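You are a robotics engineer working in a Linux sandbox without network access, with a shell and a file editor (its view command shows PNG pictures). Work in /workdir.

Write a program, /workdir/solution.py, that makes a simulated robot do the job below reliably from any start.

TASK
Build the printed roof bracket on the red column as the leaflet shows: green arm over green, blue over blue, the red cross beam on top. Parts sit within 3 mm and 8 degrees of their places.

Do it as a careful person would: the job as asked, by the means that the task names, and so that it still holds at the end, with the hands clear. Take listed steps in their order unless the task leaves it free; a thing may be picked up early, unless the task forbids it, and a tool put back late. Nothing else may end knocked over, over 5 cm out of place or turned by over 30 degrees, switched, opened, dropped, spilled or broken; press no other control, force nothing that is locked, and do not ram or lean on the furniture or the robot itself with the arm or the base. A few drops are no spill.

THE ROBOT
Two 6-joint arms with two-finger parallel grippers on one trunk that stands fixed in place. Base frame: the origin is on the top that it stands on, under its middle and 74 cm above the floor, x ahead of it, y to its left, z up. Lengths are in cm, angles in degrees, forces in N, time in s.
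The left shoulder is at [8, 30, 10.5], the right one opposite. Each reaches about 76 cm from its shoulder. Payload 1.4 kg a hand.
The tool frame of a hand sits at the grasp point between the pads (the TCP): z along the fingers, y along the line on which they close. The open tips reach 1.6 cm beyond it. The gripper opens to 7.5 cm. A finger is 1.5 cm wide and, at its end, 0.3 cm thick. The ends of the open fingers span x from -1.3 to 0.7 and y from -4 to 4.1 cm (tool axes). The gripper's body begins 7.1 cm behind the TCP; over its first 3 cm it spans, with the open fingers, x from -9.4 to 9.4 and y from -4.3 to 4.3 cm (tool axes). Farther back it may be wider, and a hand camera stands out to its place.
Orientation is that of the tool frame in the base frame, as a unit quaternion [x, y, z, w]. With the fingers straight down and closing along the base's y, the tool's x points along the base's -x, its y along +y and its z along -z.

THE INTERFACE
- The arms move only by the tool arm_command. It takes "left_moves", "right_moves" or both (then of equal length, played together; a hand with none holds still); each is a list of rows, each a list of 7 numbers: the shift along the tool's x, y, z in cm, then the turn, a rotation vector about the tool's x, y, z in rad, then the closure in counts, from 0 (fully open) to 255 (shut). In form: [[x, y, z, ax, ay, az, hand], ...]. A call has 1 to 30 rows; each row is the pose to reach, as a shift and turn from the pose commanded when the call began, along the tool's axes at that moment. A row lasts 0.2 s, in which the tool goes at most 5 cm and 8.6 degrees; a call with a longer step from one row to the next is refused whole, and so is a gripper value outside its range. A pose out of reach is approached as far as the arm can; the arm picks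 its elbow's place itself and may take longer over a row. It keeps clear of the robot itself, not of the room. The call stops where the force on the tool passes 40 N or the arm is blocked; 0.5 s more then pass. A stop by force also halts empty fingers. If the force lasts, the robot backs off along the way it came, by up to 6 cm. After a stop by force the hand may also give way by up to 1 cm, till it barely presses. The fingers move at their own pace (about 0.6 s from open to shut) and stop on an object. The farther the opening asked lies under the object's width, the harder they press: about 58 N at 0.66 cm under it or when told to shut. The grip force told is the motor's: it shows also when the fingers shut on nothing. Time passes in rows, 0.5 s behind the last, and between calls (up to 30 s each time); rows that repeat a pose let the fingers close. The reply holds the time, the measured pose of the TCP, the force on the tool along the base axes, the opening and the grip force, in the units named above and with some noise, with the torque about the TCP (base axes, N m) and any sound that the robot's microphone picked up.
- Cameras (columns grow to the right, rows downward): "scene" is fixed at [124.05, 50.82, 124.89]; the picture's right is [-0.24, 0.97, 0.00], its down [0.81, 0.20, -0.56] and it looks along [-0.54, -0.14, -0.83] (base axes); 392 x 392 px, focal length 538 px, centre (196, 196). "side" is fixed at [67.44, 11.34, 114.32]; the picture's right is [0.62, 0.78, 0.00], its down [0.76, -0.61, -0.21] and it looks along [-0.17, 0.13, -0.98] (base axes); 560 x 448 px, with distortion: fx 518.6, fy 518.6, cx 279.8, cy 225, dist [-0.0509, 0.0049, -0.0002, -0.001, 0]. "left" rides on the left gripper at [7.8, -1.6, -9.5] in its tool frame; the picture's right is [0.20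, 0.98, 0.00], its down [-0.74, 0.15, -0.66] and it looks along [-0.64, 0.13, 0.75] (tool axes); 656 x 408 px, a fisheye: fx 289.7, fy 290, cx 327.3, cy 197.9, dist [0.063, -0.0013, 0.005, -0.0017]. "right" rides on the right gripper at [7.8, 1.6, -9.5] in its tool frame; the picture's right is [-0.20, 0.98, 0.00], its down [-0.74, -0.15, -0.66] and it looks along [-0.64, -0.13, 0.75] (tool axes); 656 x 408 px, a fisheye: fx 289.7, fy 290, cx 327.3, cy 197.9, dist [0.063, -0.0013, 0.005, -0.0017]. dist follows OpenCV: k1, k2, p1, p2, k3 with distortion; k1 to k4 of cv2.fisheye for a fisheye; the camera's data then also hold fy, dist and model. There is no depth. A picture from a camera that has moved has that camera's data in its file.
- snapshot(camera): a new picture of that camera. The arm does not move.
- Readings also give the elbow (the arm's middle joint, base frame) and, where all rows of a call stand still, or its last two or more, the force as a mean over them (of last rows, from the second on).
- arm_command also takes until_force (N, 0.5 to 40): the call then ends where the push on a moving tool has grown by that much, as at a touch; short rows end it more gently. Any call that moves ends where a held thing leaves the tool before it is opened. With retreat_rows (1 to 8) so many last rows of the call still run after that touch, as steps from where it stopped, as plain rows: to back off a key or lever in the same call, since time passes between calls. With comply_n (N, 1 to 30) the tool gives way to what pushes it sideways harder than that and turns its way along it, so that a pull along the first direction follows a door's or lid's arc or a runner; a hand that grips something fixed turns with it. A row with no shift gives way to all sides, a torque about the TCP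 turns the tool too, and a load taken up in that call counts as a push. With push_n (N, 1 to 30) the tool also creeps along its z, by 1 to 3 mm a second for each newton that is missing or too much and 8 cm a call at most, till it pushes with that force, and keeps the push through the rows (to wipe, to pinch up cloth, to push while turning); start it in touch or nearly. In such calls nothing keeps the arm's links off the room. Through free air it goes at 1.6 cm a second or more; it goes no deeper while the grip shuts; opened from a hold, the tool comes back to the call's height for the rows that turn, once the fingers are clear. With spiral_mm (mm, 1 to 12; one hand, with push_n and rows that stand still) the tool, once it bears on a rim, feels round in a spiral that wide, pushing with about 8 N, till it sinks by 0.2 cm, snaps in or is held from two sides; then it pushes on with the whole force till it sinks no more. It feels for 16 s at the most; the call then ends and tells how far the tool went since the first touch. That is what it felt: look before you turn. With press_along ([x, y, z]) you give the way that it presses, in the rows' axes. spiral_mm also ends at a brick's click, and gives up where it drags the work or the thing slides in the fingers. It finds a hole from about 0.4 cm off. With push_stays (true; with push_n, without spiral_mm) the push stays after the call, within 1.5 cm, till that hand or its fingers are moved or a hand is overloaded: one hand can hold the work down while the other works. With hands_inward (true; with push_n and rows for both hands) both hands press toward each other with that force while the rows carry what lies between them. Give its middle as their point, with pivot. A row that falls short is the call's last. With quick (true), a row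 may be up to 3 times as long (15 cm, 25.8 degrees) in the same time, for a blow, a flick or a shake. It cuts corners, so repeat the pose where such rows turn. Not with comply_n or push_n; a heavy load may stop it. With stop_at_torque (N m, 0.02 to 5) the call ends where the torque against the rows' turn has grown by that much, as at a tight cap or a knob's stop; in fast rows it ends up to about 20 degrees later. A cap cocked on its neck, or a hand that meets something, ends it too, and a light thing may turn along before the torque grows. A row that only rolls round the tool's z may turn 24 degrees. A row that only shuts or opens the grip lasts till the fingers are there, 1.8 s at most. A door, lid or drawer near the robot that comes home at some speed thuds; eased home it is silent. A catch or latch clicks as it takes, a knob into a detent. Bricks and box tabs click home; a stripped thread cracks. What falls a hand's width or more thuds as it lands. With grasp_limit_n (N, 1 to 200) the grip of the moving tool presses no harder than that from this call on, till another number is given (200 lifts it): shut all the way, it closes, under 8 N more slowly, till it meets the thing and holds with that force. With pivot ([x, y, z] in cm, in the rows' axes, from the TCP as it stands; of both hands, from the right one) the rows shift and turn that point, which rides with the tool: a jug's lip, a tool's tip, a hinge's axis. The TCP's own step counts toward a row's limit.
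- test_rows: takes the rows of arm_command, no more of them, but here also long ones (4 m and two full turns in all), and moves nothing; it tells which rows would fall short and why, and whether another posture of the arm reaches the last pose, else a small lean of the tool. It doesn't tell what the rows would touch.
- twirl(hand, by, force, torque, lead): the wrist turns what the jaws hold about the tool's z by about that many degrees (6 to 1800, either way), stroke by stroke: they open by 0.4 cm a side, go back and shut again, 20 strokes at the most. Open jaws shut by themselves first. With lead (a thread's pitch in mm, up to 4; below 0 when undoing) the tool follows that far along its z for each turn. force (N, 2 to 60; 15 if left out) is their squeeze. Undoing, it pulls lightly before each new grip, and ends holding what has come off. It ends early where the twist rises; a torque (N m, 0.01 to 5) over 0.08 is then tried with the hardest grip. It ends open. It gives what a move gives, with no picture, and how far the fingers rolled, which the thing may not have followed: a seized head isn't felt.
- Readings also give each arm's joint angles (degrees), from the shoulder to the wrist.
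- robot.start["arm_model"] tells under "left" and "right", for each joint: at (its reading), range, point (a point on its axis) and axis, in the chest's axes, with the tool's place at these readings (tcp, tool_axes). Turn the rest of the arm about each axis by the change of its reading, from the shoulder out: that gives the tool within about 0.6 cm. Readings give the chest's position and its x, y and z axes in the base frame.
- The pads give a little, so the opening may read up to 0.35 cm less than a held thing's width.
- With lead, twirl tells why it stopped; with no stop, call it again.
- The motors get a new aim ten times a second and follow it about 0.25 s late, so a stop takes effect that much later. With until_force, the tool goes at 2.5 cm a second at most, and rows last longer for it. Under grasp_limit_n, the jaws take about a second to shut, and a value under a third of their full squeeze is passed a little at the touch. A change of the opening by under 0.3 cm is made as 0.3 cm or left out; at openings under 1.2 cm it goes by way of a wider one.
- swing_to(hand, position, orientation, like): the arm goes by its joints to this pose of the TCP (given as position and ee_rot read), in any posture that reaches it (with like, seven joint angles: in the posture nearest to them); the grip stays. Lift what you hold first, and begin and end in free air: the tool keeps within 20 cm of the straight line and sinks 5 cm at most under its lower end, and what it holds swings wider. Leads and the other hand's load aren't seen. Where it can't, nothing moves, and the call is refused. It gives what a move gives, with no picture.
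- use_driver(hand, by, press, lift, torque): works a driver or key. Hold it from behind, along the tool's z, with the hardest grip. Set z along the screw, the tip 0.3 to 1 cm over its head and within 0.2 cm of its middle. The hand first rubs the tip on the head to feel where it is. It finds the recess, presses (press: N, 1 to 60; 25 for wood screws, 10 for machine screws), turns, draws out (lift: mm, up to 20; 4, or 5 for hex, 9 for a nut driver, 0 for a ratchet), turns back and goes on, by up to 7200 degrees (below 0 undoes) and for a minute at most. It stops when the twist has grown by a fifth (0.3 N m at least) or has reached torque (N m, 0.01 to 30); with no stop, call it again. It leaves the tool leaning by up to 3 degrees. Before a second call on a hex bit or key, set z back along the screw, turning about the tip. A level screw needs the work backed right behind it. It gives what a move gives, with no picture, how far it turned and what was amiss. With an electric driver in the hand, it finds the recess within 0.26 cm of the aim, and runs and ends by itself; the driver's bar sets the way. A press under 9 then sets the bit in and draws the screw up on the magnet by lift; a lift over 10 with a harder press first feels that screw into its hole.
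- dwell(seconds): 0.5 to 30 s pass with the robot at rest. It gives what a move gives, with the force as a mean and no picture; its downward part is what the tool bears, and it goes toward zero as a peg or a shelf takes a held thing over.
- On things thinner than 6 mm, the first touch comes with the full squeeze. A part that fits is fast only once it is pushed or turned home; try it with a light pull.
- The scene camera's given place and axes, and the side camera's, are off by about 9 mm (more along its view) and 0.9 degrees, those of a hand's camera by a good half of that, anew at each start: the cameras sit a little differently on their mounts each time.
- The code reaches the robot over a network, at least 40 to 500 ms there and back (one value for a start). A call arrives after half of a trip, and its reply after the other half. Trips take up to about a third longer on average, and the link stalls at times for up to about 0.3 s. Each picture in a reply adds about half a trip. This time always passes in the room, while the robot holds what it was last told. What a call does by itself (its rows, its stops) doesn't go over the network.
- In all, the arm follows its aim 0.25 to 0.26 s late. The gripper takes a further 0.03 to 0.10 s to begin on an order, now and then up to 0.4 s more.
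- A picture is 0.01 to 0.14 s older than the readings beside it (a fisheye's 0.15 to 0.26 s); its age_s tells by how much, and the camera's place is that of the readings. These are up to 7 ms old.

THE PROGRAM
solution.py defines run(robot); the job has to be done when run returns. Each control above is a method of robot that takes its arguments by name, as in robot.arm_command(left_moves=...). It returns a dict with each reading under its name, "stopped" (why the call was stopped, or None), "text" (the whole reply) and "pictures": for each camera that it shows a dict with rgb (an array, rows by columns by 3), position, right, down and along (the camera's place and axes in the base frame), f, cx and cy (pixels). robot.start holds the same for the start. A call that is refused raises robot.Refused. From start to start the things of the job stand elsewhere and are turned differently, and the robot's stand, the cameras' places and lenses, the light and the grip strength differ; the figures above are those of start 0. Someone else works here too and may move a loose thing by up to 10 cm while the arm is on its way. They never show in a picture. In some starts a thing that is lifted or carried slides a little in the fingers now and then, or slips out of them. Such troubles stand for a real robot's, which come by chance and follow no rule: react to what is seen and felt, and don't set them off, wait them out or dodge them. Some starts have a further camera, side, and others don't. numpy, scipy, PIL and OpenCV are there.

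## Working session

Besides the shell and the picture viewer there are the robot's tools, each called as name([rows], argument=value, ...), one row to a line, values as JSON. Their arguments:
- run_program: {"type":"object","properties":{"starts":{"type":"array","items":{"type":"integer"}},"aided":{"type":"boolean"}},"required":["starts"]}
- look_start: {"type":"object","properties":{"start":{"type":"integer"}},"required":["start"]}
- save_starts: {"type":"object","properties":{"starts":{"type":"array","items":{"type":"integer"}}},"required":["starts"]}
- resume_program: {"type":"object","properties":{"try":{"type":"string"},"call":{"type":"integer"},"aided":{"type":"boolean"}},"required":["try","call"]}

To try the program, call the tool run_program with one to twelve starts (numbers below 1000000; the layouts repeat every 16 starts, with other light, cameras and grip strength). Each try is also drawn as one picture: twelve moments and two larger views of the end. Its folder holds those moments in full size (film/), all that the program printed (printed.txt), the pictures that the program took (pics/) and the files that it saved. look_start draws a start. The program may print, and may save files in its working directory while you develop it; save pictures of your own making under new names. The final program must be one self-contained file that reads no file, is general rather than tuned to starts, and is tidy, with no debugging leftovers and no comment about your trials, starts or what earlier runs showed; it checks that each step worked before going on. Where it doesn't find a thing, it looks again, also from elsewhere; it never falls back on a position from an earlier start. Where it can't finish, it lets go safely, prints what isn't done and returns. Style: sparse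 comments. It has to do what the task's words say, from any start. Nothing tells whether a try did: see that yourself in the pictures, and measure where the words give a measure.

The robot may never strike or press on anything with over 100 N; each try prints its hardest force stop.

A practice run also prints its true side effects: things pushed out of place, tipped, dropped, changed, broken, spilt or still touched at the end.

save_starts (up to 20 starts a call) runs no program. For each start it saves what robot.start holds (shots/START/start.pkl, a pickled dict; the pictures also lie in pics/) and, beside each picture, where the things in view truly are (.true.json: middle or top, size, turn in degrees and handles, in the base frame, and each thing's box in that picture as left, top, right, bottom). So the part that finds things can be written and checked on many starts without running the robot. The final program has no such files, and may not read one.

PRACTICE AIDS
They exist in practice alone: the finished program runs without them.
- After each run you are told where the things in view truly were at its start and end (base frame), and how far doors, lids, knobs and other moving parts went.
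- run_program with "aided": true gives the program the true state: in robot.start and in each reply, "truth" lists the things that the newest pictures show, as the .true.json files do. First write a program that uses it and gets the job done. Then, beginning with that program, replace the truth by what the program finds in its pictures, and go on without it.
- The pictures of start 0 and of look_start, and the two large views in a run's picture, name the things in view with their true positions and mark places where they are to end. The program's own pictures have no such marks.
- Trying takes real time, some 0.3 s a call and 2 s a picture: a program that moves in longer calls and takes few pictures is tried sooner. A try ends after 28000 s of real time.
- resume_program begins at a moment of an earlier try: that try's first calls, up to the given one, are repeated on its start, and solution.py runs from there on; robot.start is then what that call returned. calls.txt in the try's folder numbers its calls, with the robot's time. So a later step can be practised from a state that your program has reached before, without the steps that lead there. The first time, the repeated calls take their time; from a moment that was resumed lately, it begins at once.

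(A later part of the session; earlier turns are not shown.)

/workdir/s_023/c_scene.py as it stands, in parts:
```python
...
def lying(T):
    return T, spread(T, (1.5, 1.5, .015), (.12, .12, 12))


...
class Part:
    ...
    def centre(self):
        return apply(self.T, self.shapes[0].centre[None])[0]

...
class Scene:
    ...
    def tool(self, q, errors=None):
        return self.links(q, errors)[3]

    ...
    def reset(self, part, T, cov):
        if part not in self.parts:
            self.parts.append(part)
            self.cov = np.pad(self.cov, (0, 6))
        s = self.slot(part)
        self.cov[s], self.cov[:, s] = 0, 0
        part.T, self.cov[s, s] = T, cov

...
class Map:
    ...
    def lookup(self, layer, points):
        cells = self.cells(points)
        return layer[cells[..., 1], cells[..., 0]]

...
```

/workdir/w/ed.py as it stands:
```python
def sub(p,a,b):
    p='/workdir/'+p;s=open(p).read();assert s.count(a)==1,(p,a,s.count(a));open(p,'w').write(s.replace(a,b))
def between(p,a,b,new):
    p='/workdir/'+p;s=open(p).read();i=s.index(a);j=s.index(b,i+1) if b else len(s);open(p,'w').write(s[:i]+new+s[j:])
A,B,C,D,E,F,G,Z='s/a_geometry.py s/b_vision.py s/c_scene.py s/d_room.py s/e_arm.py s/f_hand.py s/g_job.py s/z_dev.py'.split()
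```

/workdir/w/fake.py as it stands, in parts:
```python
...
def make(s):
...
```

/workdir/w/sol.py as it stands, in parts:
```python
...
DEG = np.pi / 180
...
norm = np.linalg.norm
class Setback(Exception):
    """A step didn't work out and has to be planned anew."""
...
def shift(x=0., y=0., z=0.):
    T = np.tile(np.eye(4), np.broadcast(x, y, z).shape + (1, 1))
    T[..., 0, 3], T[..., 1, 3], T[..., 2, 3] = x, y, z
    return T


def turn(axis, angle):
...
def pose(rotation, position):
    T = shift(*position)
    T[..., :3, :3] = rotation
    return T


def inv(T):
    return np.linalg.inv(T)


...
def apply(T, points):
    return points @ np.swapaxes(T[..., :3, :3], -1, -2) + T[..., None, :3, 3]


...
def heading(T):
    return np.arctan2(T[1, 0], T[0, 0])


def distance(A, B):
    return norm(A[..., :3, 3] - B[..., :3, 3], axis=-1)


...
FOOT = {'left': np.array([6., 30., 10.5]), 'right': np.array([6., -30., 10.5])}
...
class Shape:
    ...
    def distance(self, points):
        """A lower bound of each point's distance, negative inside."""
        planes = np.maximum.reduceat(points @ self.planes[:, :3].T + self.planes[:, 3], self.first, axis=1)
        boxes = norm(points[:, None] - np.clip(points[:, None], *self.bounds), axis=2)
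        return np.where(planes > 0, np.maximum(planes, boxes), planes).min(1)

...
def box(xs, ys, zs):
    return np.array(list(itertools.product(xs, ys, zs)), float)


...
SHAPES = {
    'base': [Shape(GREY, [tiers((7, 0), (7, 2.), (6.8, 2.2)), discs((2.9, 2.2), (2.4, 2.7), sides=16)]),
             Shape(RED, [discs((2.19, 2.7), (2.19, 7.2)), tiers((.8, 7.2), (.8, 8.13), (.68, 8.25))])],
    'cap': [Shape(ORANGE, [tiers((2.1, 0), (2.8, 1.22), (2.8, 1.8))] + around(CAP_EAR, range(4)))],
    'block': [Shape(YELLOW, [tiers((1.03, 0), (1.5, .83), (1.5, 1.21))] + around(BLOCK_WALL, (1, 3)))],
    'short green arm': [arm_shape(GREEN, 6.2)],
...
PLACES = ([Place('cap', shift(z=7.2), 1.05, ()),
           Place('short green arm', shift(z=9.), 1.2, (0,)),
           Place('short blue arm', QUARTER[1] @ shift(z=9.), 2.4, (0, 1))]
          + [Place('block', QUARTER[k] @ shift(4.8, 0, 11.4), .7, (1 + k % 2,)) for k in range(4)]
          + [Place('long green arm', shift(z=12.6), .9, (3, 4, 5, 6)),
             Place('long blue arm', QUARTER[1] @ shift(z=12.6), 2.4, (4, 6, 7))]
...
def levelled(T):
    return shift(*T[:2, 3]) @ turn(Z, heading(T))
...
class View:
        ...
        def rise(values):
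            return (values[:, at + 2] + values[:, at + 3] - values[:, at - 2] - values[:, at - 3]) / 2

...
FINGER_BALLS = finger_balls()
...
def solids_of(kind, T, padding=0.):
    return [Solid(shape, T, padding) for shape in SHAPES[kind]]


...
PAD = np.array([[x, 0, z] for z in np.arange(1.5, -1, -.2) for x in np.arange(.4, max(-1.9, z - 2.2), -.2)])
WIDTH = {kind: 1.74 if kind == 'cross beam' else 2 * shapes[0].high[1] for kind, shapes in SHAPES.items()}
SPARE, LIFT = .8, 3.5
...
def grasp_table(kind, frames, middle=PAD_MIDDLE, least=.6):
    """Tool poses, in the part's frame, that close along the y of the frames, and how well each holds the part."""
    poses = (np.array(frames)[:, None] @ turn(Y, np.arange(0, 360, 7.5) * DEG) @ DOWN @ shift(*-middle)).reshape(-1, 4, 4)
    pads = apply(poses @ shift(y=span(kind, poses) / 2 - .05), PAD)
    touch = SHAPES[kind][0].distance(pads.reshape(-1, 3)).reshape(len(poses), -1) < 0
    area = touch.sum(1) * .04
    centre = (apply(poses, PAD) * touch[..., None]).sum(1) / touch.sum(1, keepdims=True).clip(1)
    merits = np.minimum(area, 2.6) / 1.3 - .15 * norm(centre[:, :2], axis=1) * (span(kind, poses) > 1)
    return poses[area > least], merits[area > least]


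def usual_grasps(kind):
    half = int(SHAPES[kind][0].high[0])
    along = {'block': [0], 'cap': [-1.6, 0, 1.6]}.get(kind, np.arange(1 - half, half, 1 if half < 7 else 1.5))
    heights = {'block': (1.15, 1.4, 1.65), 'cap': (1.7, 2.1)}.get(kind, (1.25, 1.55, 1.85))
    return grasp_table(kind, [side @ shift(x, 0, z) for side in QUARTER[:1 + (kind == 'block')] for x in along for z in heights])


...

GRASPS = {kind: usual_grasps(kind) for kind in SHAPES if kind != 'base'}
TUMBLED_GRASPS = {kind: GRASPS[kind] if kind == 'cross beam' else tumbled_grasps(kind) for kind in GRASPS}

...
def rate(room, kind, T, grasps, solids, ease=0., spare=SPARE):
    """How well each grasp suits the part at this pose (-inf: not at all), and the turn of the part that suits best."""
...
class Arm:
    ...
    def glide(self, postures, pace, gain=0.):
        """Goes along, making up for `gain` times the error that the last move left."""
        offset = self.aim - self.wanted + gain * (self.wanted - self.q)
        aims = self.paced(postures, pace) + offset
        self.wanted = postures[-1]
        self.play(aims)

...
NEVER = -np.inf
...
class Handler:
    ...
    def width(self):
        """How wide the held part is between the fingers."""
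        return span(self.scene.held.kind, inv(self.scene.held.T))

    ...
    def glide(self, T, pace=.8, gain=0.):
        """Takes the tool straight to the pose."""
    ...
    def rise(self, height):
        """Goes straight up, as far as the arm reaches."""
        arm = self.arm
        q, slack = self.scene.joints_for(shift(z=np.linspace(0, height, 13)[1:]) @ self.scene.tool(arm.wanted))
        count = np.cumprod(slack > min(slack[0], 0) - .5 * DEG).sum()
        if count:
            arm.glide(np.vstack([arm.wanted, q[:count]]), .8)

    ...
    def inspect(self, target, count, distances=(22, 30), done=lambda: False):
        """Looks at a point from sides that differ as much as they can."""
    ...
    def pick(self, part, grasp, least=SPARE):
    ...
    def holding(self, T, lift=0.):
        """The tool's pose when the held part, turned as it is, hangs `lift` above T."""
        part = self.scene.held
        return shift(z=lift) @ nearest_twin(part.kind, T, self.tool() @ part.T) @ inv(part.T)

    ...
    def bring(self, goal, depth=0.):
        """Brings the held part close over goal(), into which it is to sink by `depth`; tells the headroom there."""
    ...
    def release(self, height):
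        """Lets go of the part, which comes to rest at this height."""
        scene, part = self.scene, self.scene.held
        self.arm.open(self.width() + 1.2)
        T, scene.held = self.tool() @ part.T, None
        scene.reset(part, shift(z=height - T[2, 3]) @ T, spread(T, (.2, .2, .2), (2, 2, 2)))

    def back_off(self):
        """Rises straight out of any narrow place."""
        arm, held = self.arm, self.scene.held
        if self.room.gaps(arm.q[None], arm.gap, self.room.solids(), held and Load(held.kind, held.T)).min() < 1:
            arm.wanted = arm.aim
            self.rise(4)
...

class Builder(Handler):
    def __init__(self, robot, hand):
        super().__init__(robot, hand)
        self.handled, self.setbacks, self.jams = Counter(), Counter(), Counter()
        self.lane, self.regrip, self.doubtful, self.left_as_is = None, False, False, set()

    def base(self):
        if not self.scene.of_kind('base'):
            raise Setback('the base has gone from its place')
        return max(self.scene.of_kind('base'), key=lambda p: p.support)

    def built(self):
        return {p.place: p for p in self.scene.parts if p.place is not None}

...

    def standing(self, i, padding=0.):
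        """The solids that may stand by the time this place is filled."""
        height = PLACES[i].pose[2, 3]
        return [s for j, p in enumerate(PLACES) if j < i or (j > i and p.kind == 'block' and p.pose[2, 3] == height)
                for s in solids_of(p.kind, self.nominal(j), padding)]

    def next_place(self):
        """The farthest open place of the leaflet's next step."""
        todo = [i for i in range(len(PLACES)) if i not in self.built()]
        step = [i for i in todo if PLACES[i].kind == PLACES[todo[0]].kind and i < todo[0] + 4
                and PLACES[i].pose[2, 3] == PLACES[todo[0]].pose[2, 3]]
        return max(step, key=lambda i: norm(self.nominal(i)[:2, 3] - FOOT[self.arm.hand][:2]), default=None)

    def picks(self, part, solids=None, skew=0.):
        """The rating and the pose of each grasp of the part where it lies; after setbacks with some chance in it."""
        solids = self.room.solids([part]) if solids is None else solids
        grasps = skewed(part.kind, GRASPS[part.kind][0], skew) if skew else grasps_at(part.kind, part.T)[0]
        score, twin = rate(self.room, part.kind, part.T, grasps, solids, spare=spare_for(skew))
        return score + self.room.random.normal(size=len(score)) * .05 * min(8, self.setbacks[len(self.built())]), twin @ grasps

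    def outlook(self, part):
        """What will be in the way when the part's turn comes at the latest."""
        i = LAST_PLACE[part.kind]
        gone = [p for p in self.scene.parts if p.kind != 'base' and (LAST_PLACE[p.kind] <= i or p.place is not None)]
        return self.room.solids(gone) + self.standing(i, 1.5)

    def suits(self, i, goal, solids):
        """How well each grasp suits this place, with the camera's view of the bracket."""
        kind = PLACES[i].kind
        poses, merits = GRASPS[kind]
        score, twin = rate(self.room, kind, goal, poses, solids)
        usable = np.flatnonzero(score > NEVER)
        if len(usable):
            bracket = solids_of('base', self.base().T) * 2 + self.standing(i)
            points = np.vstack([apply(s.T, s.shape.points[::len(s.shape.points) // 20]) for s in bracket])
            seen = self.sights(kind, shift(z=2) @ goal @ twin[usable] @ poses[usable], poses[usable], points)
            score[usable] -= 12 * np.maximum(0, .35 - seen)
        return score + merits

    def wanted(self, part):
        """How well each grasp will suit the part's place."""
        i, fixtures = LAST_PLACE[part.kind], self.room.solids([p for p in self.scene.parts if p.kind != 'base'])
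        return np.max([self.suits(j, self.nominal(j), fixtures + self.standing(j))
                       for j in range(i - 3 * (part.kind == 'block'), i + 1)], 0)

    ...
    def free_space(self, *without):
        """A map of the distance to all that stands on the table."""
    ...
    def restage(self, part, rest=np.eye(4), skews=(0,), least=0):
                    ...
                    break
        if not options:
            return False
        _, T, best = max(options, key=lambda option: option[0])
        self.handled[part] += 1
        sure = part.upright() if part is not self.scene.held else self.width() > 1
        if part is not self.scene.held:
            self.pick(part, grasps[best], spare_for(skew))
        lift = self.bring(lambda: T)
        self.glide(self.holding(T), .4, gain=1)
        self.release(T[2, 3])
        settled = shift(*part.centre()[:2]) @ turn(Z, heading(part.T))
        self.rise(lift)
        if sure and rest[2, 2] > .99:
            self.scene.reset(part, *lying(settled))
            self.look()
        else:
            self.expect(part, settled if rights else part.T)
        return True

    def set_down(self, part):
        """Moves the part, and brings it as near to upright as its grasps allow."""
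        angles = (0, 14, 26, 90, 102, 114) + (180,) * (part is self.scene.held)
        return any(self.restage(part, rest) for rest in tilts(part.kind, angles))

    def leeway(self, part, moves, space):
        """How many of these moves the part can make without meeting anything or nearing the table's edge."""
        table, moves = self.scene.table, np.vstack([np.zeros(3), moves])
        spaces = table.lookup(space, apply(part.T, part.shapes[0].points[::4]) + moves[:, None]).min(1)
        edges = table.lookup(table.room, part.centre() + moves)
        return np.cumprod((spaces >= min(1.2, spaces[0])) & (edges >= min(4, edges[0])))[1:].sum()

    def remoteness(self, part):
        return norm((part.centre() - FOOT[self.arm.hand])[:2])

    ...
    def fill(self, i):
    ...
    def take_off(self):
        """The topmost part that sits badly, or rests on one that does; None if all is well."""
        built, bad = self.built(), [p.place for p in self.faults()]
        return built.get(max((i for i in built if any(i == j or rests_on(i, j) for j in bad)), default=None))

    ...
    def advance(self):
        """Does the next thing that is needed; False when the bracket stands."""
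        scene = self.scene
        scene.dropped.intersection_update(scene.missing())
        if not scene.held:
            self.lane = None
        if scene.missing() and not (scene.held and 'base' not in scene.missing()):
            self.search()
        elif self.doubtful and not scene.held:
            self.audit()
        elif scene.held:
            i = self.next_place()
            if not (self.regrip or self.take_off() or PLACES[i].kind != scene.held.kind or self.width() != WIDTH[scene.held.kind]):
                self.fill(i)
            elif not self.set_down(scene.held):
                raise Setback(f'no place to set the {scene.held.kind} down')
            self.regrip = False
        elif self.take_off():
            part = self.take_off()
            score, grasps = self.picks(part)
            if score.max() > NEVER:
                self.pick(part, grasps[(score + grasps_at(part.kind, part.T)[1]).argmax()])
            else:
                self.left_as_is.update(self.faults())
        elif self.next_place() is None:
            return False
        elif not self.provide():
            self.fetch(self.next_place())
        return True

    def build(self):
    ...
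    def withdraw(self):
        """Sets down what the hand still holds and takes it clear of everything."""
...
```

```bash
cd /workdir/w; export OMP_NUM_THREADS=1; grep -n "def levelled" -A6 ../s/*.py | cut -d- -f3-; grep -n "def lying" -A5 ../s/c_scene.py; grep -n "^FOLDS\|^COUNT" ../s/*.py;  grep -n "def misfit" -A5 ../s/*.py | cut -d- -f3-; cat > e1.py <<'E'
from ed import *
sub(D,"WIDTH = {kind: 1.74 if kind == 'cross beam' else 2 * shapes[0].high[1]","WIDTH = {kind: 1.74 if kind == 'cross beam' else 2 * shapes[-1].high[1]")
sub(D,"touch = SHAPES[kind][0].distance(","touch = SHAPES[kind][-1].distance(")
sub(D,"along = {'block': [0], 'cap'","along = {'base': [0], 'block': [0], 'cap'")
sub(D,"heights = {'block'","heights = {'base': (5, 5.8), 'block'")
sub(D,"GRASPS = {kind: usual_grasps(kind) for kind in SHAPES if kind != 'base'}","GRASPS = {kind: usual_grasps(kind) for kind in SHAPES}")
sub(D,"GRASPS[kind] if kind == 'cross beam' else","GRASPS[kind] if kind in ('base', 'cross beam') else")
between(G,"    def standing(self","    def next_place(self","")
sub(G,"""

class Builder(Handler):""",'''

def standing(base, i, padding=0.):
    """The solids that may stand on the base by the time this place is filled."""
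    height = PLACES[i].pose[2, 3]
    return [s for j, p in enumerate(PLACES) if j < i or (j > i and p.kind == 'block' and p.pose[2, 3] == height)
            for s in solids_of(p.kind, base @ p.pose, padding)]


class Builder(Handler):''')
sub(G,"* 2 + self.standing(i)","* 2 + standing(self.base().T, i)")
sub(G,"self.standing(i, 1.5)","standing(self.base().T, i, 1.5)")
sub(G,"self.standing(j))","standing(self.base().T, j))")
sub(G,"""self.left_as_is = None, False, False, set()
""","""self.left_as_is = None, False, False, set()
        self.site = None
""")
sub(G,'''        """Moves the part, and brings it as near to upright as its grasps allow."""
''','''        """Moves the part, and brings it as near to upright as its grasps allow."""
        if part.kind == 'base':
            return self.move_base()
''')
sub(G,"    def leeway(self",'''    def buildable(self, T, least):
        """Whether, with the base at this pose, each place can be filled in so many of the grasps that the table allows."""
        room, hand = self.room, np.vstack([self.room.hand_balls, FINGER_BALLS])
        solids = room.solids(self.scene.parts) + solids_of('base', T)
        for i, place in sorted(enumerate(PLACES), key=lambda item: (item[1].kind != 'block', -item[0])):
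            grasps = GRASPS[place.kind][0]
            grasps = grasps[(apply(grasps, hand[:, :3])[..., 2] - hand[:, 3]).min(1) > .3]
            if np.sum(rate(room, place.kind, T @ place.pose, grasps, solids + standing(T, i))[0] > NEVER) < least:
                return False
        return True

    def badly_sited(self):
        """Whether the bare base stands where the arm could not finish the bracket."""
        T = self.base().T
        if self.built() or (self.site is not None and distance(T, self.site) < 1):
            return False
        self.site = T if self.buildable(T, 2) else None
        return self.site is None

    def move_base(self):
        """Lifts the base by its column to the nearest free pose at which all of the bracket is within reach."""
        scene, room, table, base = self.scene, self.room, self.scene.table, self.base()
        if base is scene.held:
            here, holds, grasps = self.tool() @ base.T, np.zeros(1), inv(base.T)[None]
        else:
            here, (holds, grasps) = base.T, self.picks(base)
        x, y, yaw = box(np.arange(-12, 12.1, 1.5), np.arange(-12, 12.1, 1.5), np.arange(-45, 45, 9) * DEG).T
        poses = (shift(x + here[0, 3], y + here[1, 3]) @ turn(Z, heading(here) + yaw))[np.argsort(norm([x, y, 9 * yaw], axis=0))]
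        plate = box(np.linspace(-7, 7, 11), np.linspace(-7, 7, 11), [0])
        free = table.lookup(np.minimum(self.free_space(base), table.room), apply(poses, plate)).min(1) > .9
        for least, T in itertools.product((3, 2, 0) if base is scene.held else (3, 2), poses[free][:400]):
            score = holds + rate(room, 'base', T, grasps, room.solids([base]))[0]
            if score.max() > NEVER and self.buildable(T, least):
                break
        else:
            return False
        if base is not scene.held:
            self.pick(base, grasps[score.argmax()])
        self.lay(T)
        scene.reset(base, *lying(levelled(base.T)))
        self.site = T
        self.inspect(base.centre(), 3)
        return True

    def leeway(self''')
sub(G,"""        lift = self.bring(lambda: T)
        self.glide(self.holding(T), .4, gain=1)
        self.release(T[2, 3])
        settled = shift(*part.centre()[:2]) @ turn(Z, heading(part.T))
        self.rise(lift)
""","""        self.lay(T)
        settled = shift(*part.centre()[:2]) @ turn(Z, heading(part.T))
""")
sub(F,"    def back_off(self):",'''    def lay(self, T):
        """Puts the held part on the table."""
        lift = self.bring(lambda: T)
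        self.glide(self.holding(T), .4, gain=1)
        self.release(T[2, 3])
        self.rise(lift)

    def back_off(self):''')
sub(G,"""        elif scene.held:
            i = self.next_place()
            if not (self.regrip or self.take_off() or PLACES[i].kind != scene.held.kind or self.width() != WIDTH[scene.held.kind]):
                self.fill(i)
""","""        elif scene.held:
            i, kind = self.next_place(), scene.held.kind
            if PLACES[i].kind == kind and self.width() == WIDTH[kind] and not (self.regrip or self.take_off() or self.badly_sited()):
                self.fill(i)
""")
sub(G,"""                raise Setback(f'no place to set the {scene.held.kind} down')
            self.regrip = False
""","""                raise Setback(f'no place to set the {kind} down')
            self.regrip = False
        elif self.badly_sited():
            if not self.move_base():
                self.site = self.base().T
""")
E
python e1.py; cat > u8.py <<'E'
# helper moves the base at random: does the fake build finish?
from plan_view import *
rng=np.random.default_rng(int(sys.argv[1]));full=len(sys.argv)>3
for t in range(int(sys.argv[2])):
    s=int(rng.integers(16));b=make(s);base=b.base();sp=b.free_space(base);tb=b.scene.table
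    plate=box(np.linspace(-7,7,11),np.linspace(-7,7,11),[0]);n=0
    for _ in range(300):
        a,d=rng.uniform(0,7),rng.uniform(4,10);T=shift(d*np.cos(a),d*np.sin(a))@base.T@turn(Z,rng.uniform(-20,20)*DEG)
        if tb.lookup(np.minimum(sp,tb.room),apply(T,plate)).min()>.4:
            n+=1
            if not b.buildable(T,2): break
    else: print(s,'always fine',n);continue
    base.T=T;t0=time.time();pol=lambda:'%.0f/%.0f'%(b.remoteness(base),(heading(base.T)-np.arctan2(*(base.centre()-FOOT[b.arm.hand])[1::-1]))/DEG%90);p0=pol()
    try: r=b.move_base()
    except Setback as e: r=e
    print(s,'1 in',n,p0,r,pol(),'moved %.1f %.0f'%(distance(T,base.T),heading(inv(T)@base.T)/DEG),'t%.0f'%(time.time()-t0),flush=True)
    if full:
        try: b.build();b.withdraw()
        except (Stuck,Setback) as e: print('STUCK',e)
        print('  ',' '.join(b.trace),flush=True)
E
timeout 500 python u8.py 1 10 > o1.txt 2>&1 & sleep 2; timeout 500 python u8.py 2 10 >o2.txt 2>&1; wait; cat o1.txt o2.txt
```

```text
../s/a_geometry.py:308:def levelled(T):
    return shift(*T[:2, 3]) @ turn(Z, heading(T))
18:def lying(T):
19-    return T, spread(T, (1.5, 1.5, .015), (.12, .12, 12))
20-
21-
22-def anyhow(T):
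23-    return T, spread(T, (.5, .5, .5), (7, 7, 7))
../s/a_geometry.py:264:COUNT = {kind: 8 if kind == 'block' else 1 for kind in SHAPES}
../s/a_geometry.py:265:FOLDS = {kind: 4 if kind in ('base', 'cap', 'cross beam') else 2 for kind in SHAPES}
../s/c_scene.py:49:def misfit(kind, T, goal):
    error = log(inv(goal) @ nearest_twin(kind, T, goal))
    return norm(error[:3]), norm(error[3:])


class Scene:
7 1 in 1 49/51 True 44/49 moved 4.5 -0 t4
8 1 in 5 45/46 True 43/48 moved 2.1 -0 t2
5 1 in 4 48/40 True 43/39 moved 4.5 -0 t2
9 1 in 5 47/57 True 44/46 moved 3.4 -9 t2
10 1 in 17 46/33 True 44/41 moved 2.1 9 t1
12 1 in 5 43/12 True 42/21 moved 1.5 9 t2
9 1 in 2 47/47 True 44/48 moved 3.4 0 t2
1 1 in 2 45/40 True 44/40 moved 1.5 -0 t1
4 1 in 3 46/42 True 44/41 moved 1.5 0 t1
8 1 in 12 46/35 True 44/45 moved 1.5 9 t1
13 1 in 15 44/71 True 41/72 moved 3.0 0 t1
4 1 in 3 44/19 True 41/18 moved 3.0 -0 t3
8 1 in 5 47/26 True 44/44 moved 3.0 18 t5
6 1 in 4 43/75 True 41/76 moved 2.1 -0 t2
15 1 in 2 49/49 True 45/49 moved 4.5 -0 t5
12 1 in 1 46/52 True 43/43 moved 3.0 -9 t2
0 1 in 7 45/20 True 42/38 moved 3.0 18 t3
0 1 in 3 45/23 True 43/40 moved 1.5 18 t3
3 1 in 2 22/65 True 24/50 moved 2.1 -18 t1
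7 1 in 5 53/19 True 44/40 moved 8.7 18 t10
```

```bash
cd /workdir && ls && ls s w && wc -l s/*.py
```

```text
pics
runs
s
s_014
s_015
s_017
s_023
shots
solution.py
start0
w
s:
a_geometry.py
b_vision.py
build.sh
c_scene.py
d_room.py
e_arm.py
f_hand.py
g_job.py
z_dev.py

w:
a.png
a1.png
b.png
ba.pkl
ba.py
cal0.pkl
cam.py
col.py
crop.py
dr.py
dry.py
e1.py
e2.py
e7.py
e8.py
e9.py
e_a.py
e_b.py
e_c.py
ed.py
edge.py
ev.sh
f0.txt
f1.txt
fake.py
fakeall.sh
fin.py
g1.py
geo.py
k0.pkl
kin.py
km.py
lf0.py
lf1.py
lf2.py
lf3.py
lf4.py
lib0.py
load.py
loc.py
mos.py
mos_scene0.png
mos_scene1.png
mos_side0.png
mos_side1.png
multi.py
mv.py
near.py
o1.txt
o2.txt
only_provide.py
ov.py
ov.txt
p1.py
p2.py
p3.py
p4.py
p5.py
p6.py
plan_view.py
plot.py
plot0.png
plot1.png
redo.py
rel.py
ro.py
ro2.py
ro3.py
s7.pkl
sc0.pkl
sc11.pkl
sc13.pkl
sc3.pkl
sc5.pkl
sc9.pkl
sd0.pkl
sd11.pkl
sd13.pkl
sd3.pkl
sd5.pkl
sd9.pkl
show.py
sl.py
soak1.py
sol.py
survey_run.py
t1.py
t10.py
t2.py
t3.py
t4.py
t5.py
t6.py
t7.py
t8.py
t9.py
tile.py
touch_leaf.py
u1.py
u2.py
u3.py
u4.py
u5.py
u6.py
u7.py
u8.py
up.py
up2.py
up3.py
v1.py
v2.py
v3.py
v4.py
   309 s/a_geometry.py
   318 s/b_vision.py
   420 s/c_scene.py
   290 s/d_room.py
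    83 s/e_arm.py
   374 s/f_hand.py
   610 s/g_job.py
    80 s/z_dev.py
  2484 total
```

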